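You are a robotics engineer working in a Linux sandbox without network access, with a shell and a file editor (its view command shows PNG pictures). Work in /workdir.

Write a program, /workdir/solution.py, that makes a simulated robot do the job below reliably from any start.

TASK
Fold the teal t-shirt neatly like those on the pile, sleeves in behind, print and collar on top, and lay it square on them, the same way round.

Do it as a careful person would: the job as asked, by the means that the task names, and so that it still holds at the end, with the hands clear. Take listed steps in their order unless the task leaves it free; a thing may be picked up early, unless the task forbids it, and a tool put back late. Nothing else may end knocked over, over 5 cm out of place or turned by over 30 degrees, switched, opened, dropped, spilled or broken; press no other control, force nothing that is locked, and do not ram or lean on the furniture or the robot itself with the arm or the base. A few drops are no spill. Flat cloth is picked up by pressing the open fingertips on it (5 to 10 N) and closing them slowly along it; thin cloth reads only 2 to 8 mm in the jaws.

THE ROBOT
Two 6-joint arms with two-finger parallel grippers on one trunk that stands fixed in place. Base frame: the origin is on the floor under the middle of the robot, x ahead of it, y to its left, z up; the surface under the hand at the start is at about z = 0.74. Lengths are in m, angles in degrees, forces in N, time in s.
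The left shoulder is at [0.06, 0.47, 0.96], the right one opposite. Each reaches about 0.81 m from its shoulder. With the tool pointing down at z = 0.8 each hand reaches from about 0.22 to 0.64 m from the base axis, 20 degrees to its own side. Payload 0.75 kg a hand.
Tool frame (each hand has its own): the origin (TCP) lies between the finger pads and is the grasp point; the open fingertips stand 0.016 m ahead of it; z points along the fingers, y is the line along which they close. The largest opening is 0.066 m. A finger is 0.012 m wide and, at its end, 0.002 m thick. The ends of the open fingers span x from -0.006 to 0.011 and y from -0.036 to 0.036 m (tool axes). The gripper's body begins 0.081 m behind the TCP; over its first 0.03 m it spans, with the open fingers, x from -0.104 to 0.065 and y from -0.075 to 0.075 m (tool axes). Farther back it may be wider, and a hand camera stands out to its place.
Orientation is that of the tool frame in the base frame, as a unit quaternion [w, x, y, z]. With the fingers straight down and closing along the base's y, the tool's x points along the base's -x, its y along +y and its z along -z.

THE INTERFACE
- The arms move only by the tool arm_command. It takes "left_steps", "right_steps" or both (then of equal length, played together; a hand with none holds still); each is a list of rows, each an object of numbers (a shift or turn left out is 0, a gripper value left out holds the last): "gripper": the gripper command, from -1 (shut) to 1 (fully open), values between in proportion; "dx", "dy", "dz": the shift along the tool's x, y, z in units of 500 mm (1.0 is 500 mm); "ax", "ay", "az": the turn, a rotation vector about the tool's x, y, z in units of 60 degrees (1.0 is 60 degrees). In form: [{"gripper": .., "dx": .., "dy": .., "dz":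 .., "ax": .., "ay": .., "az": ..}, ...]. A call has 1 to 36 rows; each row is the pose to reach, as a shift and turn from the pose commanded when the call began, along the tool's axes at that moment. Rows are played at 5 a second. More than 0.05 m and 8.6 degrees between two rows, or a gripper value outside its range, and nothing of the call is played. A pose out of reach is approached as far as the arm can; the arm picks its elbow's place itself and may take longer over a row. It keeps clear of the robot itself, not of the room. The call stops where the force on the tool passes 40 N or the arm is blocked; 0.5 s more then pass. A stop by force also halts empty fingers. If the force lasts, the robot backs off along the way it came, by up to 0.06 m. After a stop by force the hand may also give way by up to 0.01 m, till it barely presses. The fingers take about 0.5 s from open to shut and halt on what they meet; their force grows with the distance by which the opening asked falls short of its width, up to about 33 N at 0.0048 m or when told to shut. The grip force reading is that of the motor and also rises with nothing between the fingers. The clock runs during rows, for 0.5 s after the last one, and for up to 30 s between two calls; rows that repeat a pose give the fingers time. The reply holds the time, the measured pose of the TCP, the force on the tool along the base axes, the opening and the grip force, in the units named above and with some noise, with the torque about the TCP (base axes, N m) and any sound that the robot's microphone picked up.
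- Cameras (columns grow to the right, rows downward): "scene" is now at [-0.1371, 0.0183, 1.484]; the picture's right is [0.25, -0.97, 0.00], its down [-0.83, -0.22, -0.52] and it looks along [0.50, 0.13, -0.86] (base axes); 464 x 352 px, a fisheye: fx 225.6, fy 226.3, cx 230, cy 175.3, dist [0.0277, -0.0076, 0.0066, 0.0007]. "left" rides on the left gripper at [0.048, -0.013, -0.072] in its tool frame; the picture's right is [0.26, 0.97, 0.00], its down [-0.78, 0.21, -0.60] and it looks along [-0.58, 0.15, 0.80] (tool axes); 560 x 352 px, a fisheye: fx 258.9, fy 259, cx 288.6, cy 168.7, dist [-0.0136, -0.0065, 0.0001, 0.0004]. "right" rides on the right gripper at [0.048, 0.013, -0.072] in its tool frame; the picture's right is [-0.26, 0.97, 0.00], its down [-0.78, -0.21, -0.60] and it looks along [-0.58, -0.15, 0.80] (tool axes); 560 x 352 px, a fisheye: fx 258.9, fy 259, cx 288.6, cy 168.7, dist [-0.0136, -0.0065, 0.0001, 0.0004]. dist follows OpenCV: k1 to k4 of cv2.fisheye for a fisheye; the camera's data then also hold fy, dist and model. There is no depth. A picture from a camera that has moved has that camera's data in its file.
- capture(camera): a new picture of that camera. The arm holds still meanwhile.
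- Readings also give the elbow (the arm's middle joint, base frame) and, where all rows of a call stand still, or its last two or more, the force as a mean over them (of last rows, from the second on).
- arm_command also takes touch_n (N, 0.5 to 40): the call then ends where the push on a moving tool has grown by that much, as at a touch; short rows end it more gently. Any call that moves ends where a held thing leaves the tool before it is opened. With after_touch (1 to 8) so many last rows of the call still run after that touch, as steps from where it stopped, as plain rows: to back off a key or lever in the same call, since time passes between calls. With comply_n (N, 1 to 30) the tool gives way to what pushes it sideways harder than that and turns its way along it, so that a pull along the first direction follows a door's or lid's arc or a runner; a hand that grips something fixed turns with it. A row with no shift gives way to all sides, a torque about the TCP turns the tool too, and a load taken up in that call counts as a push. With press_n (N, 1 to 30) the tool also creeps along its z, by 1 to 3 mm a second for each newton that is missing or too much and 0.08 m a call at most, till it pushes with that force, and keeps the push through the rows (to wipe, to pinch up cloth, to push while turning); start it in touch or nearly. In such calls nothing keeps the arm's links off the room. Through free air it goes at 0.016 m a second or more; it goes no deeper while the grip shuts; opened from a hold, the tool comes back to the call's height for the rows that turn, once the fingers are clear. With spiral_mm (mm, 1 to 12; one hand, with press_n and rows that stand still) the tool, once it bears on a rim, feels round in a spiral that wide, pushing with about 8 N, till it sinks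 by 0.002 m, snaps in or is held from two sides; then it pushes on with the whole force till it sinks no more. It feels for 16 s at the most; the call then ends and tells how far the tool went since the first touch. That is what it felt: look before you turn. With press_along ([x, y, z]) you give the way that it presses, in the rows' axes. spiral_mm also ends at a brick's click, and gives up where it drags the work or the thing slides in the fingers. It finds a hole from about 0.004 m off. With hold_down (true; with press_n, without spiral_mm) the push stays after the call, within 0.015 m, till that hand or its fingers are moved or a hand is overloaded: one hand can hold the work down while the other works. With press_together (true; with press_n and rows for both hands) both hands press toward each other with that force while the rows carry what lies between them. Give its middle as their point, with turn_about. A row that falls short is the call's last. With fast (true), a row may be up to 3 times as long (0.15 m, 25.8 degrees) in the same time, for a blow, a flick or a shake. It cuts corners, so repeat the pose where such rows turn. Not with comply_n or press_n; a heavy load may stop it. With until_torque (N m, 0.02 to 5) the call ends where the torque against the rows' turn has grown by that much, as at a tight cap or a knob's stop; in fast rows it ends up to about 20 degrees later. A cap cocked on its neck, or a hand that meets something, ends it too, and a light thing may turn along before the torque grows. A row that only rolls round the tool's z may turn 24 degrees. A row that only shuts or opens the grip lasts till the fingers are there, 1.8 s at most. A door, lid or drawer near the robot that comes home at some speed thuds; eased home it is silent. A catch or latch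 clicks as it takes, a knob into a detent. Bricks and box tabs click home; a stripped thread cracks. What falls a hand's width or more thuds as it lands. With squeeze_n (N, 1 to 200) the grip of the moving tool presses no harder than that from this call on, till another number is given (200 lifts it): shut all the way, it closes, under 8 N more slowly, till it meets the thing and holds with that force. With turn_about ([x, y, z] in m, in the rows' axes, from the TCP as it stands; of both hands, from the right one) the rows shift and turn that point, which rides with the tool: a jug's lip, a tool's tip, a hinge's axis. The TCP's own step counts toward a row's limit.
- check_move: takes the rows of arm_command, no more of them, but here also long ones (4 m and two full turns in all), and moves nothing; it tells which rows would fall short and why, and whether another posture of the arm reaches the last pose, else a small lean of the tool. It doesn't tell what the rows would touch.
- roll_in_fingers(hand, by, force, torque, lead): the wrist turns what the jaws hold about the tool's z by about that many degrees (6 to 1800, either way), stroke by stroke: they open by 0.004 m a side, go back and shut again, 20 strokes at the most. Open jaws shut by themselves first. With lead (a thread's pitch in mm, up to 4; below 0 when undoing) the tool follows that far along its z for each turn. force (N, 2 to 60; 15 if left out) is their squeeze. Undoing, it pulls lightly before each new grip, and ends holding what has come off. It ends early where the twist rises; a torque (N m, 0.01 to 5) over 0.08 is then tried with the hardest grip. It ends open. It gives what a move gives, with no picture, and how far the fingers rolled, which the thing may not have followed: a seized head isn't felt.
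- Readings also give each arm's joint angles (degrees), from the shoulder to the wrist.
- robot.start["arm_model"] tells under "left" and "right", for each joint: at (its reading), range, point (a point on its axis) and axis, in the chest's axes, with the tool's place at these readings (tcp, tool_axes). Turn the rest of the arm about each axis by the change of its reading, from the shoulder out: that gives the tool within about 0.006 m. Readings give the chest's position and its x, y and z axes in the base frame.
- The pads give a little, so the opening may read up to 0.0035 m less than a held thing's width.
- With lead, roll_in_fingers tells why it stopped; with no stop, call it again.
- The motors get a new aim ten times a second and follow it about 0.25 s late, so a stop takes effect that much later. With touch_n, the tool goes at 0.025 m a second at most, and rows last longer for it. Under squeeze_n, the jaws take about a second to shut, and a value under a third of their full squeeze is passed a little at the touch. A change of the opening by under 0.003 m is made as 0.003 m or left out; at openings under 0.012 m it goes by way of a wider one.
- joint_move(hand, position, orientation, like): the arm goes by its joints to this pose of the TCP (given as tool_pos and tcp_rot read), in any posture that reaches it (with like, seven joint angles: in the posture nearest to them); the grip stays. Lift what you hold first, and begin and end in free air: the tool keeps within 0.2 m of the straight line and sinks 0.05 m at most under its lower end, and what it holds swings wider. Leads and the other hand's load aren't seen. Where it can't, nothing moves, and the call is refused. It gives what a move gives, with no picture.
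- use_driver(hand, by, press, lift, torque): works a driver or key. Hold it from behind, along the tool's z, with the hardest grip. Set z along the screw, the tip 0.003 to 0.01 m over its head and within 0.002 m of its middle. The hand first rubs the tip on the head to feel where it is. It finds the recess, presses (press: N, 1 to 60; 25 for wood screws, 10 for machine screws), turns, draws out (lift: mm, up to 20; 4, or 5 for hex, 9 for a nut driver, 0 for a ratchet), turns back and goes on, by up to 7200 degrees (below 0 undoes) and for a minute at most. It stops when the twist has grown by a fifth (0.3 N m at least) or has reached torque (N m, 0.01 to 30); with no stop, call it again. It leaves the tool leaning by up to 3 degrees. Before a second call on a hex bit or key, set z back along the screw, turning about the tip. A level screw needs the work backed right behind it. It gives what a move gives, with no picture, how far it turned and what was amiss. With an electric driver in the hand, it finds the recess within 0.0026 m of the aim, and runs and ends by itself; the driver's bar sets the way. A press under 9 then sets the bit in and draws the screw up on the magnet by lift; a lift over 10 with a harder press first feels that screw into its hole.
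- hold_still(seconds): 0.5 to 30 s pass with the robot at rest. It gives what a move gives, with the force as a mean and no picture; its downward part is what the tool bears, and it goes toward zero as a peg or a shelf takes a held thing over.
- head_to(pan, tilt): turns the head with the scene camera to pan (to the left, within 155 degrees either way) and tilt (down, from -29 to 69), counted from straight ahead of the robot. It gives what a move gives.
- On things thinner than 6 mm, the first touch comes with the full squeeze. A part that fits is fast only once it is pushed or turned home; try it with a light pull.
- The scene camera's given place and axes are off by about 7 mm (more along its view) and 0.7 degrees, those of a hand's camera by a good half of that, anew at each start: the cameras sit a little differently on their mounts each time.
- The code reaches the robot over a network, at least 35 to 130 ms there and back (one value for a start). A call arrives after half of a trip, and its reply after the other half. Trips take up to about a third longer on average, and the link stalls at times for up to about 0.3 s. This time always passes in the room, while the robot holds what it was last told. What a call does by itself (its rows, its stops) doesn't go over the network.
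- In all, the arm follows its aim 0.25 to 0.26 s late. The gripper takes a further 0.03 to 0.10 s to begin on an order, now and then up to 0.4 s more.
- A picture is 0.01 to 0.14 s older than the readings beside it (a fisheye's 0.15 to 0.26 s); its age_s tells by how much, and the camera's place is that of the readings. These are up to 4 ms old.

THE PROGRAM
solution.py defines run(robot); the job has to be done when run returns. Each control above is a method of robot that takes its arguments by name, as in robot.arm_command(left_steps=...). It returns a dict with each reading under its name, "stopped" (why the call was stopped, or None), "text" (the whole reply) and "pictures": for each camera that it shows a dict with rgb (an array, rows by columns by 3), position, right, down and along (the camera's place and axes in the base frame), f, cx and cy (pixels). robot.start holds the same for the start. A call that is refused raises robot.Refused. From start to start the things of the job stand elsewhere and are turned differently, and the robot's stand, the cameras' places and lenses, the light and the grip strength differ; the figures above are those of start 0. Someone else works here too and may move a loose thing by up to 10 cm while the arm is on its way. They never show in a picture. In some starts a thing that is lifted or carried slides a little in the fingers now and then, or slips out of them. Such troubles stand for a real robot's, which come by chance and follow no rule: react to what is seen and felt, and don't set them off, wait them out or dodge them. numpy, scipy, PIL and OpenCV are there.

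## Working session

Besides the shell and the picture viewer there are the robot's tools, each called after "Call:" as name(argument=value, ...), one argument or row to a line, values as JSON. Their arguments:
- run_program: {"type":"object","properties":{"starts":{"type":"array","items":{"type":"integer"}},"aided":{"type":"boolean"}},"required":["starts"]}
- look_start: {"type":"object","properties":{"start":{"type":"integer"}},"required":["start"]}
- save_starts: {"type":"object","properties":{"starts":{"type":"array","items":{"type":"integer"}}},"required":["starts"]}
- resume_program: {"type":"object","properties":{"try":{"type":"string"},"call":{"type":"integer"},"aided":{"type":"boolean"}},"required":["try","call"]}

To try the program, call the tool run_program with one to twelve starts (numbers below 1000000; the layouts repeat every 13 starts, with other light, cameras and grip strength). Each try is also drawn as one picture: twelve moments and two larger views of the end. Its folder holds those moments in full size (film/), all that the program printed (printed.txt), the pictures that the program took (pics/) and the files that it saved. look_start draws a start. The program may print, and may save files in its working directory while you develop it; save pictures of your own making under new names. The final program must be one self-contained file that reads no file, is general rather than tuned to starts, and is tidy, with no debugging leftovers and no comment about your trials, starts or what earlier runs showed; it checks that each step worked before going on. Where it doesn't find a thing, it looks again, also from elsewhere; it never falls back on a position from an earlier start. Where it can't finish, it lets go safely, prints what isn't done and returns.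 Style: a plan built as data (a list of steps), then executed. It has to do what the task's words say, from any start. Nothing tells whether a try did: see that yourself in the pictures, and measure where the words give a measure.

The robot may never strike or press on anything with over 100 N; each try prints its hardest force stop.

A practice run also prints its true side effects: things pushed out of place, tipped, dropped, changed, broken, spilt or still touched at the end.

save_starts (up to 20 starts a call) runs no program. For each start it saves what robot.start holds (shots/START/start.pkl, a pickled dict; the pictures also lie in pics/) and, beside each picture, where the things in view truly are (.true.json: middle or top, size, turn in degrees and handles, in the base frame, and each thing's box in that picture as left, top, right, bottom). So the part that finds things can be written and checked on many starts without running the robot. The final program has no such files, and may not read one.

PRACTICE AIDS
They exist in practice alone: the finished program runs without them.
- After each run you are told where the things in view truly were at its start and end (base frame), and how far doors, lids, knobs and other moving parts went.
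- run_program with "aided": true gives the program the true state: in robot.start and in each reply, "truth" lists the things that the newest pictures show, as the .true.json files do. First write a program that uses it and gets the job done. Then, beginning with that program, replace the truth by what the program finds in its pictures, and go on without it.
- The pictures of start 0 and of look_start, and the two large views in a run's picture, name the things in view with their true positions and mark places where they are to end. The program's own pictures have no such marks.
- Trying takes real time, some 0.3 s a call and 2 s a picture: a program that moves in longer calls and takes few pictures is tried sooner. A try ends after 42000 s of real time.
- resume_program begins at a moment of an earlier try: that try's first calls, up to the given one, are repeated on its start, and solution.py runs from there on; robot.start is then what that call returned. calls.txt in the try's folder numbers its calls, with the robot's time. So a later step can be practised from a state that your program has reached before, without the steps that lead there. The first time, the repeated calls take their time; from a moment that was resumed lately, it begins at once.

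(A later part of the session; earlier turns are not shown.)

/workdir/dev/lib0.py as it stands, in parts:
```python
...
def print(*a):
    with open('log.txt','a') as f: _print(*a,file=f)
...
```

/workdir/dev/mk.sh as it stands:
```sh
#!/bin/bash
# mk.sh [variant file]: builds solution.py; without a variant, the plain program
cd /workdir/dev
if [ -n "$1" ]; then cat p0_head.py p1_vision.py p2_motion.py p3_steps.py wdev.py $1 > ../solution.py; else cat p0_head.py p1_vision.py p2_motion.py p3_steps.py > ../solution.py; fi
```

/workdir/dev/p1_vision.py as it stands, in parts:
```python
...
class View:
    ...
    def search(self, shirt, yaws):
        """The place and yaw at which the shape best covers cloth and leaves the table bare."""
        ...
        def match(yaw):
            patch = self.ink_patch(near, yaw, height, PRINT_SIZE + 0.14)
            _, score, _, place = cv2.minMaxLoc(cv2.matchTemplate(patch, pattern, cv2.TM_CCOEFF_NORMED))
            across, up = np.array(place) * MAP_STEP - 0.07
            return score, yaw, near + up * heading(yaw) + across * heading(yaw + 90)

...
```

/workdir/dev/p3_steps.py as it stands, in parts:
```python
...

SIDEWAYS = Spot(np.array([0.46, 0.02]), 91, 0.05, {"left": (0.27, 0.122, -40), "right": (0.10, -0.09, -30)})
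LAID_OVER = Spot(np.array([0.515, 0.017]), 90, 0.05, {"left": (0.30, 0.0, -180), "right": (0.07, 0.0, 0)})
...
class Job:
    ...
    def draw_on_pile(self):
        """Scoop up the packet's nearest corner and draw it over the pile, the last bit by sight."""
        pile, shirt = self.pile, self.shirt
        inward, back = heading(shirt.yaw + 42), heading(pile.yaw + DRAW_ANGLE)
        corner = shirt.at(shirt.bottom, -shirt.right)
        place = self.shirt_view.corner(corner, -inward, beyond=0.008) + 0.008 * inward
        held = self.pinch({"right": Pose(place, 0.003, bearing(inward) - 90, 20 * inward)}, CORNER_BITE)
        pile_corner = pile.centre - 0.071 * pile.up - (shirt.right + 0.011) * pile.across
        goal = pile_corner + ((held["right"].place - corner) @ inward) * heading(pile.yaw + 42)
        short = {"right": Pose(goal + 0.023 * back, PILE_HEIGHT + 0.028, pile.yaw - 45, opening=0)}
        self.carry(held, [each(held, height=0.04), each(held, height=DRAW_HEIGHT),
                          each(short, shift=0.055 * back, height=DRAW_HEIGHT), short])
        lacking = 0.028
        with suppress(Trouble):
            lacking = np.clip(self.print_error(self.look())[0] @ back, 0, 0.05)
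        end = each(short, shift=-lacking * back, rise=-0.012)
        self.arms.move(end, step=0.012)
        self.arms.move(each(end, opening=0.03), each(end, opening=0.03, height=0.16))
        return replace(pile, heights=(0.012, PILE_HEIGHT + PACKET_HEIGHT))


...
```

Call:
run_program(
  starts=[166,179,192,205,218,231,244,257,270,283,296,309],
  aided=true,
)

```text
start 166: the program ran to its end; ended at 23 s after 14 calls; force stops 0; side effects: none; picture: runs/023_start166/film.png
truly, at the start (base frame, m): teal t-shirt middle [0.428, 0.04, 0.742], its own corners (two of the hem, then the upper outer ends) [[0.189, 0.127, 0.742], [0.275, -0.162, 0.742], [0.591, -0.152, 0.743], [0.46, 0.29, 0.743]], the middle of its top edge [0.601, 0.091, 0.742], 100% lying open; folded teal t-shirt middle [0.351, -0.337, 0.791], turned -114.0 degrees; folded teal t-shirt middle [0.35, -0.334, 0.77], turned -113.0 degrees; folded teal t-shirt middle [0.342, -0.337, 0.75], turned -116.0 degrees
truly, at the end (base frame, m): teal t-shirt middle [0.46, 0.032, 0.742], its own corners (two of the hem, then the upper outer ends) [[0.302, -0.163, 0.742], [0.601, -0.177, 0.742], [0.694, 0.123, 0.743], [0.235, 0.142, 0.743]], the middle of its top edge [0.467, 0.211, 0.742], 100% lying open; folded teal t-shirt middle [0.351, -0.337, 0.791], turned -114.0 degrees; folded teal t-shirt middle [0.35, -0.334, 0.77], turned -113.0 degrees; folded teal t-shirt middle [0.342, -0.337, 0.75], turned -116.0 degrees
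The shirt lies folded on the pile.

start 179: the program ran to its end; ended at 22 s after 14 calls; force stops 0; side effects: none; picture: runs/023_start179/film.png
truly, at the start (base frame, m): teal t-shirt middle [0.428, 0.04, 0.742], its own corners (two of the hem, then the upper outer ends) [[0.189, 0.127, 0.742], [0.275, -0.162, 0.742], [0.591, -0.152, 0.743], [0.46, 0.29, 0.743]], the middle of its top edge [0.601, 0.091, 0.742], 100% lying open; folded teal t-shirt middle [0.351, -0.337, 0.791], turned -114.0 degrees; folded teal t-shirt middle [0.35, -0.334, 0.77], turned -113.0 degrees; folded teal t-shirt middle [0.342, -0.337, 0.75], turned -116.0 degrees
truly, at the end (base frame, m): teal t-shirt middle [0.469, 0.029, 0.742], its own corners (two of the hem, then the upper outer ends) [[0.314, -0.169, 0.742], [0.612, -0.179, 0.742], [0.702, 0.117, 0.742], [0.243, 0.139, 0.743]], the middle of its top edge [0.476, 0.208, 0.742], 100% lying open; folded teal t-shirt middle [0.351, -0.337, 0.791], turned -114.0 degrees; folded teal t-shirt middle [0.35, -0.334, 0.77], turned -113.0 degrees; folded teal t-shirt middle [0.342, -0.337, 0.75], turned -116.0 degrees
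The shirt lies folded on the pile.

start 192: the program ran to its end; ended at 22 s after 14 calls; force stops 0; side effects: none; picture: runs/023_start192/film.png
truly, at the start (base frame, m): teal t-shirt middle [0.428, 0.04, 0.742], its own corners (two of the hem, then the upper outer ends) [[0.189, 0.127, 0.742], [0.275, -0.162, 0.742], [0.591, -0.152, 0.743], [0.46, 0.29, 0.743]], the middle of its top edge [0.601, 0.092, 0.742], 100% lying open; folded teal t-shirt middle [0.351, -0.337, 0.791], turned -114.0 degrees; folded teal t-shirt middle [0.35, -0.333, 0.77], turned -113.0 degrees; folded teal t-shirt middle [0.342, -0.337, 0.75], turned -116.0 degrees
truly, at the end (base frame, m): teal t-shirt middle [0.454, 0.02, 0.742], its own corners (two of the hem, then the upper outer ends) [[0.295, -0.172, 0.742], [0.595, -0.192, 0.742], [0.687, 0.109, 0.742], [0.23, 0.13, 0.743]], the middle of its top edge [0.462, 0.199, 0.742], 100% lying open; folded teal t-shirt middle [0.351, -0.337, 0.791], turned -114.0 degrees; folded teal t-shirt middle [0.35, -0.333, 0.77], turned -113.0 degrees; folded teal t-shirt middle [0.342, -0.337, 0.75], turned -116.0 degrees
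The shirt lies folded on the pile.

start 205: the program ran to its end; ended at 23 s after 14 calls; force stops 0; side effects: none; picture: runs/023_start205/film.png
truly, at the start (base frame, m): teal t-shirt middle [0.428, 0.04, 0.742], its own corners (two of the hem, then the upper outer ends) [[0.189, 0.127, 0.742], [0.275, -0.162, 0.742], [0.591, -0.152, 0.743], [0.46, 0.29, 0.743]], the middle of its top edge [0.601, 0.091, 0.742], 100% lying open; folded teal t-shirt middle [0.351, -0.337, 0.791], turned -114.0 degrees; folded teal t-shirt middle [0.35, -0.334, 0.77], turned -113.0 degrees; folded teal t-shirt middle [0.342, -0.337, 0.75], turned -116.0 degrees
truly, at the end (base frame, m): teal t-shirt middle [0.461, 0.03, 0.742], its own corners (two of the hem, then the upper outer ends) [[0.301, -0.162, 0.742], [0.601, -0.182, 0.743], [0.695, 0.12, 0.742], [0.237, 0.141, 0.743]], the middle of its top edge [0.469, 0.208, 0.742], 100% lying open; folded teal t-shirt middle [0.351, -0.337, 0.791], turned -114.0 degrees; folded teal t-shirt middle [0.35, -0.334, 0.77], turned -113.0 degrees; folded teal t-shirt middle [0.342, -0.337, 0.75], turned -116.0 degrees
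The shirt lies folded on the pile.

start 218: the program ran to its end; ended at 22 s after 14 calls; force stops 0; side effects: none; picture: runs/023_start218/film.png
truly, at the start (base frame, m): teal t-shirt middle [0.428, 0.04, 0.742], its own corners (two of the hem, then the upper outer ends) [[0.189, 0.127, 0.742], [0.275, -0.162, 0.742], [0.591, -0.152, 0.743], [0.46, 0.29, 0.743]], the middle of its top edge [0.601, 0.091, 0.742], 100% lying open; folded teal t-shirt middle [0.351, -0.337, 0.791], turned -114.0 degrees; folded teal t-shirt middle [0.35, -0.334, 0.77], turned -113.0 degrees; folded teal t-shirt middle [0.342, -0.337, 0.75], turned -116.0 degrees
truly, at the end (base frame, m): teal t-shirt middle [0.456, 0.034, 0.742], its own corners (two of the hem, then the upper outer ends) [[0.301, -0.163, 0.742], [0.598, -0.176, 0.743], [0.687, 0.122, 0.742], [0.23, 0.143, 0.743]], the middle of its top edge [0.462, 0.213, 0.742], 100% lying open; folded teal t-shirt middle [0.351, -0.337, 0.791], turned -114.0 degrees; folded teal t-shirt middle [0.35, -0.334, 0.77], turned -113.0 degrees; folded teal t-shirt middle [0.342, -0.337, 0.75], turned -116.0 degrees
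The shirt lies folded on the pile.

start 231: the program ran to its end; ended at 22 s after 13 calls; force stops 0; side effects: none; picture: runs/023_start231/film.png
truly, at the start (base frame, m): teal t-shirt middle [0.428, 0.04, 0.742], its own corners (two of the hem, then the upper outer ends) [[0.189, 0.127, 0.742], [0.275, -0.162, 0.742], [0.591, -0.152, 0.743], [0.46, 0.29, 0.743]], the middle of its top edge [0.601, 0.091, 0.742], 100% lying open; folded teal t-shirt middle [0.351, -0.337, 0.791], turned -114.0 degrees; folded teal t-shirt middle [0.35, -0.334, 0.77], turned -113.0 degrees; folded teal t-shirt middle [0.342, -0.337, 0.75], turned -116.0 degrees
truly, at the end (base frame, m): teal t-shirt middle [0.447, 0.032, 0.742], its own corners (two of the hem, then the upper outer ends) [[0.285, -0.157, 0.742], [0.585, -0.18, 0.742], [0.68, 0.117, 0.742], [0.222, 0.143, 0.742]], the middle of its top edge [0.455, 0.211, 0.742], 100% lying open; folded teal t-shirt middle [0.351, -0.337, 0.791], turned -114.0 degrees; folded teal t-shirt middle [0.35, -0.334, 0.77], turned -113.0 degrees; folded teal t-shirt middle [0.342, -0.337, 0.75], turned -116.0 degrees
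The shirt lies folded on the pile.

start 244: the program ran to its end; ended at 22 s after 13 calls; force stops 0; side effects: none; picture: runs/023_start244/film.png
truly, at the start (base frame, m): teal t-shirt middle [0.428, 0.04, 0.742], its own corners (two of the hem, then the upper outer ends) [[0.189, 0.127, 0.742], [0.275, -0.162, 0.742], [0.591, -0.152, 0.743], [0.46, 0.29, 0.743]], the middle of its top edge [0.601, 0.091, 0.742], 100% lying open; folded teal t-shirt middle [0.351, -0.337, 0.791], turned -114.0 degrees; folded teal t-shirt middle [0.35, -0.334, 0.77], turned -113.0 degrees; folded teal t-shirt middle [0.342, -0.337, 0.75], turned -116.0 degrees
truly, at the end (base frame, m): teal t-shirt middle [0.486, 0.027, 0.742], its own corners (two of the hem, then the upper outer ends) [[0.326, -0.165, 0.742], [0.624, -0.184, 0.742], [0.721, 0.115, 0.743], [0.263, 0.14, 0.743]], the middle of its top edge [0.495, 0.206, 0.742], 100% lying open; folded teal t-shirt middle [0.351, -0.337, 0.791], turned -114.0 degrees; folded teal t-shirt middle [0.35, -0.334, 0.77], turned -113.0 degrees; folded teal t-shirt middle [0.342, -0.337, 0.75], turned -116.0 degrees
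The shirt lies folded on the pile.

start 257: the program ran to its end; ended at 22 s after 14 calls; force stops 0; side effects: none; picture: runs/023_start257/film.png
truly, at the start (base frame, m): teal t-shirt middle [0.428, 0.04, 0.742], its own corners (two of the hem, then the upper outer ends) [[0.189, 0.127, 0.742], [0.275, -0.162, 0.742], [0.591, -0.152, 0.743], [0.46, 0.29, 0.743]], the middle of its top edge [0.601, 0.091, 0.742], 100% lying open; folded teal t-shirt middle [0.351, -0.337, 0.791], turned -114.0 degrees; folded teal t-shirt middle [0.35, -0.334, 0.77], turned -113.0 degrees; folded teal t-shirt middle [0.342, -0.337, 0.75], turned -116.0 degrees
truly, at the end (base frame, m): teal t-shirt middle [0.462, 0.016, 0.742], its own corners (two of the hem, then the upper outer ends) [[0.306, -0.182, 0.742], [0.603, -0.194, 0.742], [0.696, 0.108, 0.742], [0.236, 0.127, 0.743]], the middle of its top edge [0.469, 0.196, 0.742], 100% lying open; folded teal t-shirt middle [0.351, -0.337, 0.791], turned -114.0 degrees; folded teal t-shirt middle [0.35, -0.334, 0.77], turned -113.0 degrees; folded teal t-shirt middle [0.342, -0.337, 0.75], turned -116.0 degrees
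The shirt lies folded on the pile.

start 270: the program ran to its end; ended at 23 s after 14 calls; force stops 0; side effects: none; picture: runs/023_start270/film.png
truly, at the start (base frame, m): teal t-shirt middle [0.428, 0.04, 0.742], its own corners (two of the hem, then the upper outer ends) [[0.189, 0.127, 0.742], [0.275, -0.162, 0.742], [0.591, -0.152, 0.743], [0.46, 0.29, 0.743]], the middle of its top edge [0.601, 0.091, 0.742], 100% lying open; folded teal t-shirt middle [0.351, -0.337, 0.791], turned -114.0 degrees; folded teal t-shirt middle [0.35, -0.334, 0.77], turned -113.0 degrees; folded teal t-shirt middle [0.342, -0.337, 0.75], turned -116.0 degrees
truly, at the end (base frame, m): teal t-shirt middle [0.458, 0.023, 0.742], its own corners (two of the hem, then the upper outer ends) [[0.3, -0.171, 0.742], [0.599, -0.188, 0.742], [0.691, 0.113, 0.743], [0.234, 0.133, 0.743]], the middle of its top edge [0.466, 0.202, 0.742], 100% lying open; folded teal t-shirt middle [0.351, -0.337, 0.791], turned -114.0 degrees; folded teal t-shirt middle [0.35, -0.334, 0.77], turned -113.0 degrees; folded teal t-shirt middle [0.342, -0.337, 0.75], turned -116.0 degrees
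The shirt lies folded on the pile.

start 283: the program ran to its end; ended at 23 s after 14 calls; force stops 0; side effects: none; picture: runs/023_start283/film.png
truly, at the start (base frame, m): teal t-shirt middle [0.428, 0.04, 0.742], its own corners (two of the hem, then the upper outer ends) [[0.189, 0.127, 0.742], [0.275, -0.162, 0.742], [0.591, -0.152, 0.743], [0.46, 0.29, 0.743]], the middle of its top edge [0.601, 0.091, 0.742], 100% lying open; folded teal t-shirt middle [0.351, -0.337, 0.791], turned -114.0 degrees; folded teal t-shirt middle [0.35, -0.334, 0.77], turned -113.0 degrees; folded teal t-shirt middle [0.342, -0.337, 0.75], turned -116.0 degrees
truly, at the end (base frame, m): teal t-shirt middle [0.453, 0.036, 0.742], its own corners (two of the hem, then the upper outer ends) [[0.298, -0.163, 0.742], [0.597, -0.171, 0.742], [0.686, 0.131, 0.742], [0.227, 0.145, 0.743]], the middle of its top edge [0.458, 0.216, 0.742], 100% lying open; folded teal t-shirt middle [0.351, -0.337, 0.791], turned -114.0 degrees; folded teal t-shirt middle [0.35, -0.334, 0.77], turned -113.0 degrees; folded teal t-shirt middle [0.342, -0.337, 0.75], turned -116.0 degrees
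The shirt lies folded on the pile.

start 296: the program ran to its end; ended at 23 s after 14 calls; force stops 0; side effects: none; picture: runs/023_start296/film.png
truly, at the start (base frame, m): teal t-shirt middle [0.428, 0.04, 0.742], its own corners (two of the hem, then the upper outer ends) [[0.189, 0.127, 0.742], [0.275, -0.162, 0.742], [0.591, -0.152, 0.743], [0.46, 0.29, 0.743]], the middle of its top edge [0.601, 0.091, 0.742], 100% lying open; folded teal t-shirt middle [0.351, -0.337, 0.791], turned -114.0 degrees; folded teal t-shirt middle [0.35, -0.334, 0.77], turned -113.0 degrees; folded teal t-shirt middle [0.342, -0.337, 0.75], turned -116.0 degrees
truly, at the end (base frame, m): teal t-shirt middle [0.461, 0.027, 0.742], its own corners (two of the hem, then the upper outer ends) [[0.307, -0.171, 0.742], [0.604, -0.183, 0.743], [0.693, 0.117, 0.742], [0.235, 0.135, 0.743]], the middle of its top edge [0.467, 0.206, 0.742], 100% lying open; folded teal t-shirt middle [0.351, -0.337, 0.791], turned -114.0 degrees; folded teal t-shirt middle [0.35, -0.334, 0.77], turned -113.0 degrees; folded teal t-shirt middle [0.342, -0.337, 0.75], turned -116.0 degrees
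The shirt lies folded on the pile.

start 309: the program ran to its end; ended at 22 s after 13 calls; force stops 0; side effects: none; picture: runs/023_start309/film.png
truly, at the start (base frame, m): teal t-shirt middle [0.428, 0.04, 0.742], its own corners (two of the hem, then the upper outer ends) [[0.189, 0.127, 0.742], [0.275, -0.162, 0.742], [0.591, -0.152, 0.743], [0.46, 0.29, 0.743]], the middle of its top edge [0.601, 0.092, 0.742], 100% lying open; folded teal t-shirt middle [0.351, -0.337, 0.791], turned -114.0 degrees; folded teal t-shirt middle [0.35, -0.333, 0.77], turned -113.0 degrees; folded teal t-shirt middle [0.342, -0.337, 0.75], turned -116.0 degrees
truly, at the end (base frame, m): teal t-shirt middle [0.473, 0.029, 0.742], its own corners (two of the hem, then the upper outer ends) [[0.311, -0.16, 0.742], [0.61, -0.184, 0.743], [0.707, 0.113, 0.742], [0.25, 0.143, 0.743]], the middle of its top edge [0.484, 0.209, 0.742], 100% lying open; folded teal t-shirt middle [0.351, -0.337, 0.791], turned -114.0 degrees; folded teal t-shirt middle [0.35, -0.333, 0.77], turned -113.0 degrees; folded teal t-shirt middle [0.342, -0.337, 0.75], turned -116.0 degrees
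The shirt lies folded on the pile.
```

```bash
cd /workdir/dev; cat > ca.py <<'E'
import glob,re,sys,json,numpy as np
for p in sys.argv[1:]:
  R=[]
  for r in sorted(glob.glob(f'../runs/{p}*'),key=lambda r:int(r.split('start')[1])):
    step=None
    for l in open(r+'/log.txt'):
        if l.startswith('variant'): v=int(l.split()[1])
        if l.startswith('=='): step=l.split()[1]
        if l.startswith('TRUTH'): m=re.match(r'TRUTH (\[\[.*?\]\]) (\[.*?\])',l); C=np.array(json.loads(m[1]))[:,:2]; N=np.array(json.loads(m[2]))[:2]
        if step=='turn_shirt' and l.startswith('DONE'):
            x,y,yaw=map(float,re.search(r'xy=\((.*?),(.*?)\) yaw=(\S+)',l).groups()); H=C[:2].mean(0); t=(H+N)/2
            R.append((v,r.split('start')[1],np.round((np.array([x,y])-t)*1000),round(np.degrees(np.arctan2(*(N-H)[::-1])),1),yaw))
  print(p)
  for a in sorted(R,key=lambda a:a[0]%3 if p=='023' else 0): print('  ',*a,end=';')
  print()
E
python3 ca.py 020 023
```

```text
020
   0 143 [-1.  0.] 90.3 88.6;   1 144 [0. 3.] 89.4 88.6;   2 145 [-2. -1.] 94.0 92.9;   3 146 [-7. -1.] 90.2 90.4;   4 147 [-2.  2.] 92.3 92.9;   5 148 [ 3. -2.] 93.7 94.2;   6 149 [ 2. -1.] 92.0 91.0;   7 150 [0. 0.] 89.6 90.0;   8 151 [4. 3.] 91.8 91.9;   10 153 [-6. 12.] 84.2 87.4;   11 154 [ 8. -1.] 93.4 93.2;   12 155 [1. 4.] 94.7 94.0;
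023
   0 166 [ 2. -5.] 87.7 87.4;   3 205 [5. 3.] 87.3 88.4;   6 244 [-1. -4.] 87.0 88.5;   9 283 [6. 3.] 88.4 87.8;   1 179 [-3.  1.] 88.1 89.0;   4 218 [-6.  0.] 88.1 88.6;   7 257 [-3.  4.] 87.8 87.3;   10 296 [4. 1.] 88.3 87.7;   2 192 [ 2. -1.] 87.4 86.7;   5 231 [-1. -0.] 87.0 87.3;   8 270 [2. 2.] 87.5 87.6;   11 309 [-0. -2.] 86.5 87.8;
```

```bash
cd /workdir/dev; python3 - <<'E'
s=open('p3_steps.py').read()
s=s.replace('"right": (0.10, -0.09, -30)})','"right": (0.075, -0.09, -30)})')
s=s.replace("(shirt.right + 0.011) * pile.across","(shirt.right + 0.014) * pile.across")
open('p3_steps.py','w').write(s)
E
awk '/== fold_half/,/== bring/' ../runs/020_start147/log.txt | grep -E "^ t=|EXC" | cut -c1-220 | head -14; cat ../runs/020_start147/printed.txt; for r in ../runs/020_*; do awk '/== fold_half/,/== bring/' $r/log.txt | grep -E "^ t=" | awk '{f=$0; n=split(f,a,"w="); if (a[2]+0<0.02 && !d) {print prev; print f; d=1}; prev=f}' | sed -E 's/aim=\[[^]]*\]//g' | cut -c1-170; done
```

```text
 t=98.6 l aim=[0.292 0.064] h=0.020 err=[ 5 -3  5] Fz=3.4 w=0.0545 r aim=[ 0.29 -0.07] h=0.020 err=[4 0 7] Fz=3.0 w=0.0545
 t=99.7 l aim=[0.288 0.067] h=-0.002 err=[ 6 -4  7] Fz=4.0 w=0.0545 r aim=[ 0.286 -0.07 ] h=-0.002 err=[ 8 -1  5] Fz=3.8 w=0.0545
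 t=100.5 l aim=[0.288 0.067] h=-0.006 err=[ 6 -4  9] Fz=10.3 w=0.0548 r aim=[ 0.286 -0.07 ] h=-0.006 err=[8 0 8] Fz=12.8 w=0.0548
 t=102.1 l aim=[0.287 0.057] h=-0.003 err=[ 4 -1  7] Fz=-0.8 w=0.0035 r aim=[ 0.286 -0.06 ] h=-0.003 err=[  6 -10   7] Fz=-2.4 w=0.0046
EXC pinch  row 4 (right hand): the force on the tool passed its limit at 52 N (the readings are from after the stop); the commanded pose is now the measured one
 t=103.8 l aim=[0.291 0.057] h=0.150 err=[ -2   6 -12] Fz=-5.9 w=0.0406
 t=105.6 r aim=[ 0.292 -0.069] h=0.150 err=[-2 -5 -9] Fz=-5.2 w=0.04
 t=108.0 l aim=[0.42 0.2 ] h=0.120 err=[-5  2 -1] Fz=1.3 w=0.0406 r aim=[ 0.42 -0.2 ] h=0.120 err=[-6 -2  1] Fz=-0.1 w=0.04
 t=111.6 l aim=[0.301 0.064] h=0.020 err=[2 1 5] Fz=4.3 w=0.0534 r aim=[ 0.3   -0.072] h=0.020 err=[ 2 -1  5] Fz=3.5 w=0.0557
 t=112.9 l aim=[0.299 0.063] h=-0.002 err=[3 1 5] Fz=4.0 w=0.0534 r aim=[ 0.298 -0.071] h=-0.002 err=[ 2 -2  4] Fz=4.2 w=0.0557
 t=113.6 l aim=[0.299 0.063] h=-0.006 err=[3 1 8] Fz=11.9 w=0.0539 r aim=[ 0.298 -0.071] h=-0.006 err=[ 3 -1  8] Fz=12.9 w=0.0563
 t=115.5 l aim=[0.299 0.053] h=-0.003 err=[4 3 7] Fz=8.4 w=0.0035 r aim=[ 0.298 -0.061] h=-0.003 err=[ 3 -3  6] Fz=6.6 w=0.0058
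 t=120.7 l aim=[0.623 0.077] h=0.017 err=[-2 -1  3] Fz=2.6 w=0.0032 r aim=[ 0.622 -0.063] h=0.017 err=[-3  3  5] Fz=3.2 w=0.0052
 t=121.8 l aim=[0.629 0.086] h=0.017 err=[-5  1 -8] Fz=-1.6 w=0.0252 r aim=[ 0.628 -0.072] h=0.017 err=[-4  1 -5] Fz=0.1 w=0.0252
Could not fold it in half: stopped in row 4 (right hand): the force on the tool passed its limit at 52 N (the readings are from after the stop); the commanded pose is now the measured one. Trying again.
The shirt lies folded on the pile.
 t=84.3 l  h=-0.006 err=[7 0 8] Fz=13.3 w=0.0548 r  h=-0.012 err=[ 4  5 10] Fz=11.9 w=0.0554
 t=86.3 l  h=-0.003 err=[8 1 7] Fz=9.3 w=0.0034 r  h=-0.009 err=[6 3 9] Fz=9.9 w=0.004
 t=82.1 l  h=-0.010 err=[ 7 -3  8] Fz=9.5 w=0.0536 r  h=-0.006 err=[5 4 9] Fz=11.9 w=0.0547
 t=84.0 l  h=-0.007 err=[7 0 7] Fz=8.0 w=0.0029 r  h=-0.003 err=[ 4 -1  7] Fz=9.7 w=0.0029
 t=76.6 l  h=-0.006 err=[ 5 -1  8] Fz=11.5 w=0.0538 r  h=-0.009 err=[ 1  6 11] Fz=12.9 w=0.0561
 t=78.5 l  h=-0.003 err=[ 6 -1  6] Fz=7.8 w=0.0033 r  h=-0.006 err=[ 4 -2  7] Fz=11.2 w=0.0026
 t=90.1 l  h=-0.014 err=[ 6 -1  9] Fz=13.0 w=0.054 r  h=-0.004 err=[5 1 9] Fz=14.8 w=0.0538
 t=92.1 l  h=-0.011 err=[6 0 8] Fz=8.6 w=0.0034 r  h=-0.001 err=[7 1 8] Fz=9.3 w=0.0034
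 t=100.5 l  h=-0.006 err=[ 6 -4  9] Fz=10.3 w=0.0548 r  h=-0.006 err=[8 0 8] Fz=12.8 w=0.0548
 t=102.1 l  h=-0.003 err=[ 4 -1  7] Fz=-0.8 w=0.0035 r  h=-0.003 err=[  6 -10   7] Fz=-2.4 w=0.0046
 t=81.3 l  h=-0.009 err=[ 4 -4  8] Fz=9.2 w=0.0535 r  h=-0.008 err=[4 3 9] Fz=13.6 w=0.056
 t=83.2 l  h=-0.006 err=[ 5 -1  7] Fz=8.2 w=0.0035 r  h=-0.005 err=[5 1 7] Fz=9.2 w=0.003
 t=86.7 l  h=-0.010 err=[ 5 -4 11] Fz=15.2 w=0.0565 r  h=-0.009 err=[7 1 8] Fz=16.4 w=0.054
 t=88.6 l  h=-0.007 err=[ 6 -2  9] Fz=11.2 w=0.0032 r  h=-0.006 err=[ 9 -1  7] Fz=9.0 w=0.004
 t=115.5 l  h=-0.014 err=[ 5 -5 10] Fz=12.0 w=0.0559 r  h=-0.004 err=[8 1 8] Fz=9.9 w=0.0535
 t=117.4 l  h=-0.011 err=[ 5 -1  7] Fz=10.2 w=0.0033 r  h=-0.001 err=[ 7 -1  7] Fz=9.9 w=0.0033
 t=81.8 l  h=-0.009 err=[ 5 -4 10] Fz=13.1 w=0.0563 r  h=-0.010 err=[7 1 9] Fz=15.7 w=0.0553
 t=83.7 l  h=-0.006 err=[ 4 -2  8] Fz=10.2 w=0.0031 r  h=-0.007 err=[ 9 -1  7] Fz=8.5 w=0.0056
 t=83.8 l  h=-0.010 err=[ 3 -2 10] Fz=11.0 w=0.0539 r  h=-0.007 err=[ 0  7 10] Fz=12.2 w=0.0549
 t=85.6 l  h=-0.007 err=[ 5 -1  8] Fz=8.0 w=0.0036 r  h=-0.004 err=[4 3 8] Fz=9.6 w=0.0035
 t=81.9 l  h=-0.004 err=[9 1 5] Fz=11.3 w=0.0558 r  h=-0.010 err=[ 3  4 11] Fz=16.2 w=0.0556
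 t=83.8 l  h=-0.001 err=[8 5 2] Fz=5.9 w=0.0043 r  h=-0.007 err=[7 3 9] Fz=9.9 w=0.0033
```

```bash
cd /workdir/dev; echo "def variant(k): pass" > v0.py; ./mk.sh v0.py; cd ..; python3 dev/mock2.py 0 1 2 3 4 5 6 7 8 10 11 12 | sort -u | cut -c1-170 | grep -v ' 6[89]\., ' | head -20; dev/mk.sh; python3 -c "import ast;ast.parse(open('solution.py').read())"; awk 'length>110' solution.py | wc -l; wc solution.py
```

```text
0 time 129; 1 time 122; 2 time 120; 3 time 121; 4 time 119; 5 time 125; 6 time 120; 7 time 123; 8 time 120; 10 time 119; 11 time 120; 12 time 120; 
6
  967  5032 43881 solution.py
```

Call:
run_program(
  starts=[312,313,314,315,316,317,318,319,320,322,323,324],
)

```text
start 312: the program ran to its end; ended at 106 s after 62 calls; force stops 1, the hardest at 40 N; side effects: none; picture: runs/024_start312/film.png
truly, at the start (base frame, m): teal t-shirt middle [0.423, 0.035, 0.742], its own corners (two of the hem, then the upper outer ends) [[0.192, 0.142, 0.742], [0.252, -0.153, 0.742], [0.567, -0.171, 0.743], [0.476, 0.28, 0.743]], the middle of its top edge [0.599, 0.07, 0.742], 100% lying open; folded teal t-shirt middle [0.344, -0.401, 0.791], turned -78.0 degrees; folded teal t-shirt middle [0.343, -0.392, 0.77], turned -76.0 degrees; folded teal t-shirt middle [0.34, -0.399, 0.75], turned -79.0 degrees
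truly, at the end (base frame, m): teal t-shirt middle [0.549, -0.003, 0.755], its own corners (two of the hem, then the upper outer ends) [[0.627, -0.006, 0.748], [0.585, -0.086, 0.762], [0.538, -0.024, 0.751], [0.584, -0.048, 0.764]], the middle of its top edge [0.649, 0.005, 0.742], 26% lying open; folded teal t-shirt middle [0.344, -0.401, 0.791], turned -78.0 degrees; folded teal t-shirt middle [0.343, -0.392, 0.77], turned -76.0 degrees; folded teal t-shirt middle [0.34, -0.399, 0.75], turned -79.0 degrees
Could not fold it in half: stopped in row 4 (right hand): the force on the tool passed its limit at 40 N (the readings are from after the stop); the commanded pose is now the measured one. Trying again.
Stopped: the cloth is not seen in the shape that it should have. Not done: fold it in half; slide it up to the pile; lay it square on the pile.

start 313: the program ran to its end; ended at 133 s after 71 calls; force stops 0; side effects: none; picture: runs/024_start313/film.png
truly, at the start (base frame, m): teal t-shirt middle [0.453, 0.061, 0.742], its own corners (two of the hem, then the upper outer ends) [[0.244, 0.206, 0.742], [0.252, -0.095, 0.742], [0.56, -0.166, 0.743], [0.547, 0.294, 0.743]], the middle of its top edge [0.633, 0.066, 0.742], 100% lying open; folded teal t-shirt middle [0.348, -0.386, 0.791], turned -84.0 degrees; folded teal t-shirt middle [0.348, -0.378, 0.77], turned -83.0 degrees; folded teal t-shirt middle [0.343, -0.385, 0.75], turned -86.0 degrees
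truly, at the end (base frame, m): teal t-shirt middle [0.338, -0.386, 0.813], its own corners (two of the hem, then the upper outer ends) [[0.424, -0.339, 0.807], [0.408, -0.431, 0.81], [0.344, -0.361, 0.808], [0.374, -0.418, 0.815]], the middle of its top edge [0.432, -0.379, 0.808], 28% lying open; folded teal t-shirt middle [0.348, -0.386, 0.791], turned -84.0 degrees; folded teal t-shirt middle [0.348, -0.378, 0.77], turned -83.0 degrees; folded teal t-shirt middle [0.343, -0.385, 0.75], turned -86.0 degrees
The shirt lies folded on the pile.

start 314: the program ran to its end; ended at 134 s after 74 calls; force stops 0; side effects: none; picture: runs/024_start314/film.png
truly, at the start (base frame, m): teal t-shirt middle [0.423, 0.016, 0.742], its own corners (two of the hem, then the upper outer ends) [[0.241, 0.195, 0.742], [0.198, -0.103, 0.742], [0.49, -0.226, 0.743], [0.556, 0.23, 0.743]], the middle of its top edge [0.601, -0.01, 0.742], 100% lying open; folded teal t-shirt middle [0.357, -0.362, 0.791], turned -79.0 degrees; folded teal t-shirt middle [0.357, -0.353, 0.77], turned -77.0 degrees; folded teal t-shirt middle [0.353, -0.361, 0.75], turned -80.0 degrees
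truly, at the end (base frame, m): teal t-shirt middle [0.355, -0.352, 0.812], its own corners (two of the hem, then the upper outer ends) [[0.442, -0.288, 0.807], [0.452, -0.373, 0.811], [0.344, -0.343, 0.806], [0.39, -0.367, 0.819]], the middle of its top edge [0.442, -0.344, 0.807], 29% lying open; folded teal t-shirt middle [0.357, -0.362, 0.791], turned -79.0 degrees; folded teal t-shirt middle [0.357, -0.353, 0.77], turned -77.0 degrees; folded teal t-shirt middle [0.353, -0.361, 0.75], turned -80.0 degrees
The shirt lies folded on the pile.

start 315: the program ran to its end; ended at 127 s after 74 calls; force stops 0; side effects: none; picture: runs/024_start315/film.png
truly, at the start (base frame, m): teal t-shirt middle [0.474, -0.041, 0.742], its own corners (two of the hem, then the upper outer ends) [[0.275, 0.117, 0.742], [0.263, -0.184, 0.742], [0.566, -0.275, 0.743], [0.583, 0.185, 0.743]], the middle of its top edge [0.654, -0.048, 0.742], 100% lying open; folded teal t-shirt middle [0.453, -0.484, 0.791], turned -112.0 degrees; folded teal t-shirt middle [0.453, -0.48, 0.77], turned -111.0 degrees; folded teal t-shirt middle [0.445, -0.484, 0.75], turned -114.0 degrees
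truly, at the end (base frame, m): teal t-shirt middle [0.444, -0.482, 0.814], its own corners (two of the hem, then the upper outer ends) [[0.532, -0.479, 0.809], [0.501, -0.546, 0.81], [0.453, -0.454, 0.808], [0.459, -0.534, 0.816]], the middle of its top edge [0.534, -0.513, 0.803], 27% lying open; folded teal t-shirt middle [0.453, -0.484, 0.791], turned -112.0 degrees; folded teal t-shirt middle [0.453, -0.48, 0.77], turned -111.0 degrees; folded teal t-shirt middle [0.445, -0.484, 0.75], turned -114.0 degrees
The shirt lies folded on the pile.

start 316: the program ran to its end; ended at 126 s after 72 calls; force stops 0; side effects: none; picture: runs/024_start316/film.png
truly, at the start (base frame, m): teal t-shirt middle [0.495, -0.087, 0.742], its own corners (two of the hem, then the upper outer ends) [[0.26, 0.011, 0.742], [0.332, -0.282, 0.742], [0.648, -0.286, 0.743], [0.538, 0.161, 0.743]], the middle of its top edge [0.67, -0.044, 0.742], 100% lying open; folded teal t-shirt middle [0.367, -0.467, 0.791], turned -102.0 degrees; folded teal t-shirt middle [0.368, -0.462, 0.77], turned -101.0 degrees; folded teal t-shirt middle [0.36, -0.467, 0.75], turned -104.0 degrees
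truly, at the end (base frame, m): teal t-shirt middle [0.368, -0.468, 0.814], its own corners (two of the hem, then the upper outer ends) [[0.457, -0.455, 0.809], [0.443, -0.513, 0.81], [0.366, -0.46, 0.806], [0.397, -0.501, 0.822]], the middle of its top edge [0.456, -0.496, 0.812], 28% lying open; folded teal t-shirt middle [0.367, -0.467, 0.791], turned -102.0 degrees; folded teal t-shirt middle [0.367, -0.462, 0.77], turned -101.0 degrees; folded teal t-shirt middle [0.36, -0.467, 0.75], turned -104.0 degrees
The shirt lies folded on the pile.

start 317: the program ran to its end; ended at 128 s after 75 calls; force stops 0; side effects: none; picture: runs/024_start317/film.png
truly, at the start (base frame, m): teal t-shirt middle [0.484, 0.015, 0.742], its own corners (two of the hem, then the upper outer ends) [[0.344, 0.227, 0.742], [0.24, -0.056, 0.743], [0.5, -0.236, 0.743], [0.658, 0.197, 0.743]], the middle of its top edge [0.654, -0.047, 0.742], 100% lying open; folded teal t-shirt middle [0.38, -0.409, 0.791], turned -60.0 degrees; folded teal t-shirt middle [0.376, -0.408, 0.77], turned -59.0 degrees; folded teal t-shirt middle [0.375, -0.414, 0.75], turned -61.0 degrees
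truly, at the end (base frame, m): teal t-shirt middle [0.384, -0.408, 0.813], its own corners (two of the hem, then the upper outer ends) [[0.445, -0.335, 0.808], [0.474, -0.416, 0.825], [0.379, -0.403, 0.806], [0.424, -0.434, 0.814]], the middle of its top edge [0.46, -0.363, 0.808], 27% lying open; folded teal t-shirt middle [0.38, -0.41, 0.791], turned -60.0 degrees; folded teal t-shirt middle [0.376, -0.408, 0.77], turned -59.0 degrees; folded teal t-shirt middle [0.375, -0.414, 0.75], turned -61.0 degrees
The shirt lies folded on the pile.

start 318: the program ran to its end; ended at 136 s after 75 calls; force stops 0; side effects: none; picture: runs/024_start318/film.png
truly, at the start (base frame, m): teal t-shirt middle [0.426, -0.061, 0.742], its own corners (two of the hem, then the upper outer ends) [[0.225, 0.095, 0.742], [0.216, -0.206, 0.742], [0.52, -0.294, 0.743], [0.534, 0.166, 0.743]], the middle of its top edge [0.606, -0.066, 0.742], 100% lying open; folded teal t-shirt middle [0.366, -0.437, 0.791], turned -110.0 degrees; folded teal t-shirt middle [0.365, -0.433, 0.77], turned -109.0 degrees; folded teal t-shirt middle [0.357, -0.437, 0.75], turned -111.0 degrees
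truly, at the end (base frame, m): teal t-shirt middle [0.355, -0.441, 0.813], its own corners (two of the hem, then the upper outer ends) [[0.436, -0.453, 0.808], [0.415, -0.491, 0.813], [0.356, -0.438, 0.805], [0.372, -0.494, 0.817]], the middle of its top edge [0.446, -0.477, 0.805], 28% lying open; folded teal t-shirt middle [0.366, -0.437, 0.791], turned -110.0 degrees; folded teal t-shirt middle [0.365, -0.433, 0.77], turned -109.0 degrees; folded teal t-shirt middle [0.357, -0.437, 0.75], turned -111.0 degrees
The shirt lies folded on the pile.

start 319: the program ran to its end; ended at 132 s after 76 calls; force stops 0; side effects: none; picture: runs/024_start319/film.png
truly, at the start (base frame, m): teal t-shirt middle [0.441, -0.047, 0.742], its own corners (two of the hem, then the upper outer ends) [[0.215, 0.069, 0.742], [0.262, -0.228, 0.742], [0.577, -0.259, 0.743], [0.504, 0.196, 0.743]], the middle of its top edge [0.619, -0.019, 0.742], 100% lying open; folded teal t-shirt middle [0.346, -0.446, 0.791], turned -72.0 degrees; folded teal t-shirt middle [0.344, -0.437, 0.77], turned -71.0 degrees; folded teal t-shirt middle [0.341, -0.445, 0.75], turned -73.0 degrees
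truly, at the end (base frame, m): teal t-shirt middle [0.359, -0.453, 0.813], its own corners (two of the hem, then the upper outer ends) [[0.441, -0.393, 0.804], [0.443, -0.475, 0.813], [0.365, -0.453, 0.806], [0.397, -0.472, 0.817]], the middle of its top edge [0.446, -0.429, 0.808], 28% lying open; folded teal t-shirt middle [0.346, -0.446, 0.791], turned -72.0 degrees; folded teal t-shirt middle [0.344, -0.437, 0.77], turned -71.0 degrees; folded teal t-shirt middle [0.341, -0.445, 0.75], turned -73.0 degrees
The shirt lies folded on the pile.

start 320: the program ran to its end; ended at 129 s after 74 calls; force stops 0; side effects: none; picture: runs/024_start320/film.png
truly, at the start (base frame, m): teal t-shirt middle [0.433, -0.077, 0.742], its own corners (two of the hem, then the upper outer ends) [[0.211, 0.048, 0.742], [0.247, -0.251, 0.742], [0.561, -0.293, 0.743], [0.505, 0.164, 0.743]], the middle of its top edge [0.612, -0.055, 0.742], 100% lying open; folded teal t-shirt middle [0.363, -0.419, 0.791], turned -71.0 degrees; folded teal t-shirt middle [0.361, -0.41, 0.77], turned -70.0 degrees; folded teal t-shirt middle [0.358, -0.418, 0.75], turned -72.0 degrees
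truly, at the end (base frame, m): teal t-shirt middle [0.371, -0.433, 0.814], its own corners (two of the hem, then the upper outer ends) [[0.437, -0.413, 0.81], [0.427, -0.492, 0.816], [0.373, -0.42, 0.812], [0.421, -0.477, 0.825]], the middle of its top edge [0.465, -0.399, 0.794], 27% lying open; folded teal t-shirt middle [0.363, -0.419, 0.791], turned -71.0 degrees; folded teal t-shirt middle [0.361, -0.41, 0.77], turned -70.0 degrees; folded teal t-shirt middle [0.358, -0.418, 0.75], turned -72.0 degrees
The shirt lies folded on the pile.

start 322: the program ran to its end; ended at 144 s after 79 calls; force stops 0; side effects: none; picture: runs/024_start322/film.png
truly, at the start (base frame, m): teal t-shirt middle [0.428, 0.04, 0.742], its own corners (two of the hem, then the upper outer ends) [[0.189, 0.127, 0.742], [0.275, -0.162, 0.742], [0.591, -0.152, 0.743], [0.46, 0.29, 0.743]], the middle of its top edge [0.601, 0.092, 0.742], 100% lying open; folded teal t-shirt middle [0.351, -0.337, 0.791], turned -114.0 degrees; folded teal t-shirt middle [0.35, -0.333, 0.77], turned -113.0 degrees; folded teal t-shirt middle [0.342, -0.337, 0.75], turned -116.0 degrees
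truly, at the end (base frame, m): teal t-shirt middle [0.348, -0.336, 0.813], its own corners (two of the hem, then the upper outer ends) [[0.44, -0.339, 0.809], [0.41, -0.392, 0.811], [0.334, -0.335, 0.807], [0.363, -0.388, 0.823]], the middle of its top edge [0.442, -0.364, 0.807], 27% lying open; folded teal t-shirt middle [0.351, -0.337, 0.791], turned -114.0 degrees; folded teal t-shirt middle [0.35, -0.333, 0.77], turned -113.0 degrees; folded teal t-shirt middle [0.342, -0.337, 0.75], turned -116.0 degrees
The shirt lies folded on the pile.

start 323: the program ran to its end; ended at 129 s after 73 calls; force stops 0; side effects: none; picture: runs/024_start323/film.png
truly, at the start (base frame, m): teal t-shirt middle [0.502, -0.089, 0.742], its own corners (two of the hem, then the upper outer ends) [[0.292, 0.056, 0.742], [0.301, -0.245, 0.742], [0.609, -0.316, 0.743], [0.596, 0.144, 0.743]], the middle of its top edge [0.682, -0.084, 0.742], 100% lying open; folded teal t-shirt middle [0.517, -0.494, 0.791], turned -90.0 degrees; folded teal t-shirt middle [0.518, -0.49, 0.77], turned -89.0 degrees; folded teal t-shirt middle [0.513, -0.496, 0.75], turned -92.0 degrees
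truly, at the end (base frame, m): teal t-shirt middle [0.52, -0.498, 0.813], its own corners (two of the hem, then the upper outer ends) [[0.618, -0.48, 0.808], [0.588, -0.56, 0.821], [0.513, -0.493, 0.805], [0.545, -0.529, 0.818]], the middle of its top edge [0.605, -0.504, 0.807], 28% lying open; folded teal t-shirt middle [0.516, -0.494, 0.791], turned -90.0 degrees; folded teal t-shirt middle [0.518, -0.49, 0.77], turned -89.0 degrees; folded teal t-shirt middle [0.513, -0.496, 0.75], turned -92.0 degrees
The shirt lies folded on the pile.

start 324: the program ran to its end; ended at 130 s after 73 calls; force stops 0; side effects: none; picture: runs/024_start324/film.png
truly, at the start (base frame, m): teal t-shirt middle [0.401, 0.07, 0.742], its own corners (two of the hem, then the upper outer ends) [[0.198, 0.224, 0.742], [0.194, -0.077, 0.742], [0.498, -0.162, 0.743], [0.505, 0.298, 0.743]], the middle of its top edge [0.581, 0.067, 0.742], 100% lying open; folded teal t-shirt middle [0.337, -0.327, 0.791], turned -72.0 degrees; folded teal t-shirt middle [0.335, -0.318, 0.77], turned -71.0 degrees; folded teal t-shirt middle [0.332, -0.326, 0.75], turned -73.0 degrees
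truly, at the end (base frame, m): teal t-shirt middle [0.333, -0.327, 0.813], its own corners (two of the hem, then the upper outer ends) [[0.402, -0.273, 0.811], [0.41, -0.325, 0.81], [0.335, -0.338, 0.806], [0.379, -0.335, 0.818]], the middle of its top edge [0.421, -0.29, 0.811], 28% lying open; folded teal t-shirt middle [0.337, -0.327, 0.791], turned -72.0 degrees; folded teal t-shirt middle [0.335, -0.318, 0.77], turned -71.0 degrees; folded teal t-shirt middle [0.332, -0.326, 0.75], turned -73.0 degrees
The shirt lies folded on the pile.
```

```bash
cd /workdir; tail -22 runs/024_start312/calls.txt; ls runs/024_start312/film runs/024_start312/pics | tr '\n' ' '; cat dev/fin2.py; python3 -c "
import cv2;print(cv2.imread('/workdir/runs/024_start313/film.png').shape)"
```

```text
41 76.0 s arm_command
42 77.9 s arm_command
43 78.0 s capture
44 80.8 s arm_command
45 80.9 s capture
46 82.0 s arm_command
47 82.7 s arm_command
48 83.6 s arm_command
49 85.5 s arm_command
50 90.7 s arm_command
51 91.8 s arm_command
52 93.6 s arm_command
53 95.1 s arm_command
54 96.6 s arm_command
55 99.0 s arm_command
56 99.1 s capture
57 101.0 s head_to
58 101.0 s capture
59 103.0 s head_to
60 103.1 s capture
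61 105.0 s arm_command
62 106.1 s arm_command
runs/024_start312/film: 00_0s.png 01_9s.png 02_22s.png 03_26s.png 04_42s.png 05_49s.png 06_65s.png 07_68s.png 08_78s.png 09_97s.png 10_101s.png 11_106s.png  runs/024_start312/pics: 000_left.json 000_left.png 000_right.json 000_right.png 000_scene.json 000_scene.png 003_scene.json 003_scene.png 005_scene.json 005_scene.png 015_scene.json 015_scene.png 017_scene.json 017_scene.png 019_scene.json 019_scene.png 028_scene.json 028_scene.png 030_scene.json 030_scene.png 040_scene.json 040_scene.png 042_scene.json 042_scene.png 050_scene.json 050_scene.png 052_scene.json 052_scene.png 065_scene.json 065_scene.png 067_scene.json 067_scene.png 069_scene.json 069_scene.png import sys,glob,os,re
from geo import *
from an import runs,sections,mm
# fin2.py RUN cols [before]: final hand-camera picture in the pile's axes, camera offset taken from the 'before' picture
cols=int(sys.argv[2]); ims=[]; res=float(os.environ.get('RES',0.001)); h=float(os.environ.get('H',0.145))
def tagged(r,cam):
    tags=[l.split()[3] for l in open(r+'/log.txt') if l.startswith('PIC '+cam)]
    return dict(zip(tags,sorted(glob.glob(f'{r}/pics/*_{cam}.png'))[1:]))
def rect(c,ctr,a,z,res,h):
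    u=np.array([np.cos(a),np.sin(a),0]); v=np.array([-u[1],u[0],0]); g=np.arange(h,-h,-res)
    uv=project(c,np.array([*ctr,z])+g[:,None,None]*u+g[None,:,None]*v).astype(np.float32); return cv2.remap(c['rgb'],uv[...,0],uv[...,1],cv2.INTER_CUBIC),g
def teal(im):
    from scipy.ndimage import binary_fill_holes
    f=cv2.GaussianBlur(im.astype(np.float32),(0,0),1); m=binary_fill_holes((f[...,1]>1.25*f[...,0]+3)&(f[...,2]>1.15*f[...,0]))
    n,l,st,_=cv2.connectedComponentsWithStats(m.astype(np.uint8)); return l==1+np.argmax(st[1:,4])
for r in [r for p in sys.argv[1].split(',') for r in runs(p)]:
    if os.environ.get('S') and r.split('start')[1] not in os.environ['S'].split(','): continue
    T=tagged(r,'right'); L=open(r+'/log.txt').read()
    if 'final' not in T or 'before' not in T: continue
    x,y,a=map(float,re.findall(r'PILE (\S+) (\S+) (\S+)',L)[-1]); a=np.radians(a); R=np.array([[np.cos(a),np.sin(a)],[-np.sin(a),np.cos(a)]])
    im,g=rect(load(T['before']),(x,y),a,0.79,0.001,0.17); m=teal(im); us=g[m.sum(1)>15]; vs=g[m.sum(0)>15]
    off=np.array([us.max()-0.097,(vs.max()+vs.min())/2-0.003]); ctr=np.array([x,y])+R.T@off
    im,g=rect(load(T['final']),ctr,a,0.815,res,h); m=teal(im)
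    if len(sys.argv)>3: im,g=rect(load(T['before']),ctr,a,0.795,res,h)
    im=np.clip(im*(205/np.percentile(im,97)),0,255).astype(np.uint8)
    px=lambda u,v:(int((h-v)/res),int((h-u)/res))
    cv2.rectangle(im,px(0.0995,0.09),px(-0.0995,-0.09),(255,0,0),1)
    t=re.findall(r'neck|TRUTH .*?\]\] (\[.*?\]) top (\S+) corners (\[\[.*?\]\]) mid (\[.*?\]) open (\S+)',L)[-1]
    for p in eval(t[2]): cv2.circle(im,px(*(R@(np.array(p[:2])-[x,y]))),3,(255,255,255),-1)
    cv2.circle(im,px(*(R@(np.array(eval(t[0])[:2])-[x,y]))),3,(255,0,255),-1)
    cv2.putText(im,r.split('start')[1],(3,14),0,0.5,(120,0,0)); ims.append(im)
    row=lambda u:g[m[int((h-u)/res)]]
    print(r.split('start')[1],'off',mm(off),'pile',mm([np.ptp(us),np.ptp(vs)]),'L',mm([row(u).max() if len(row(u)) else 0 for u in (-0.05,0,0.05)]),'R',mm([row(u).min() if len(row(u)) else 0 for u in (-0.05,0,0.05)]),'u',mm(g[m.sum(1)*res>0.06][[0,-1]]),'top',mm(float(t[1])-.801),'open',t[4])
while len(ims)%cols: ims.append(ims[0]*0)
save('/workdir/dev/t.png',np.vstack([np.hstack(ims[i:i+cols]) for i in range(0,len(ims),cols)]))
(1000, 1280, 3)
```

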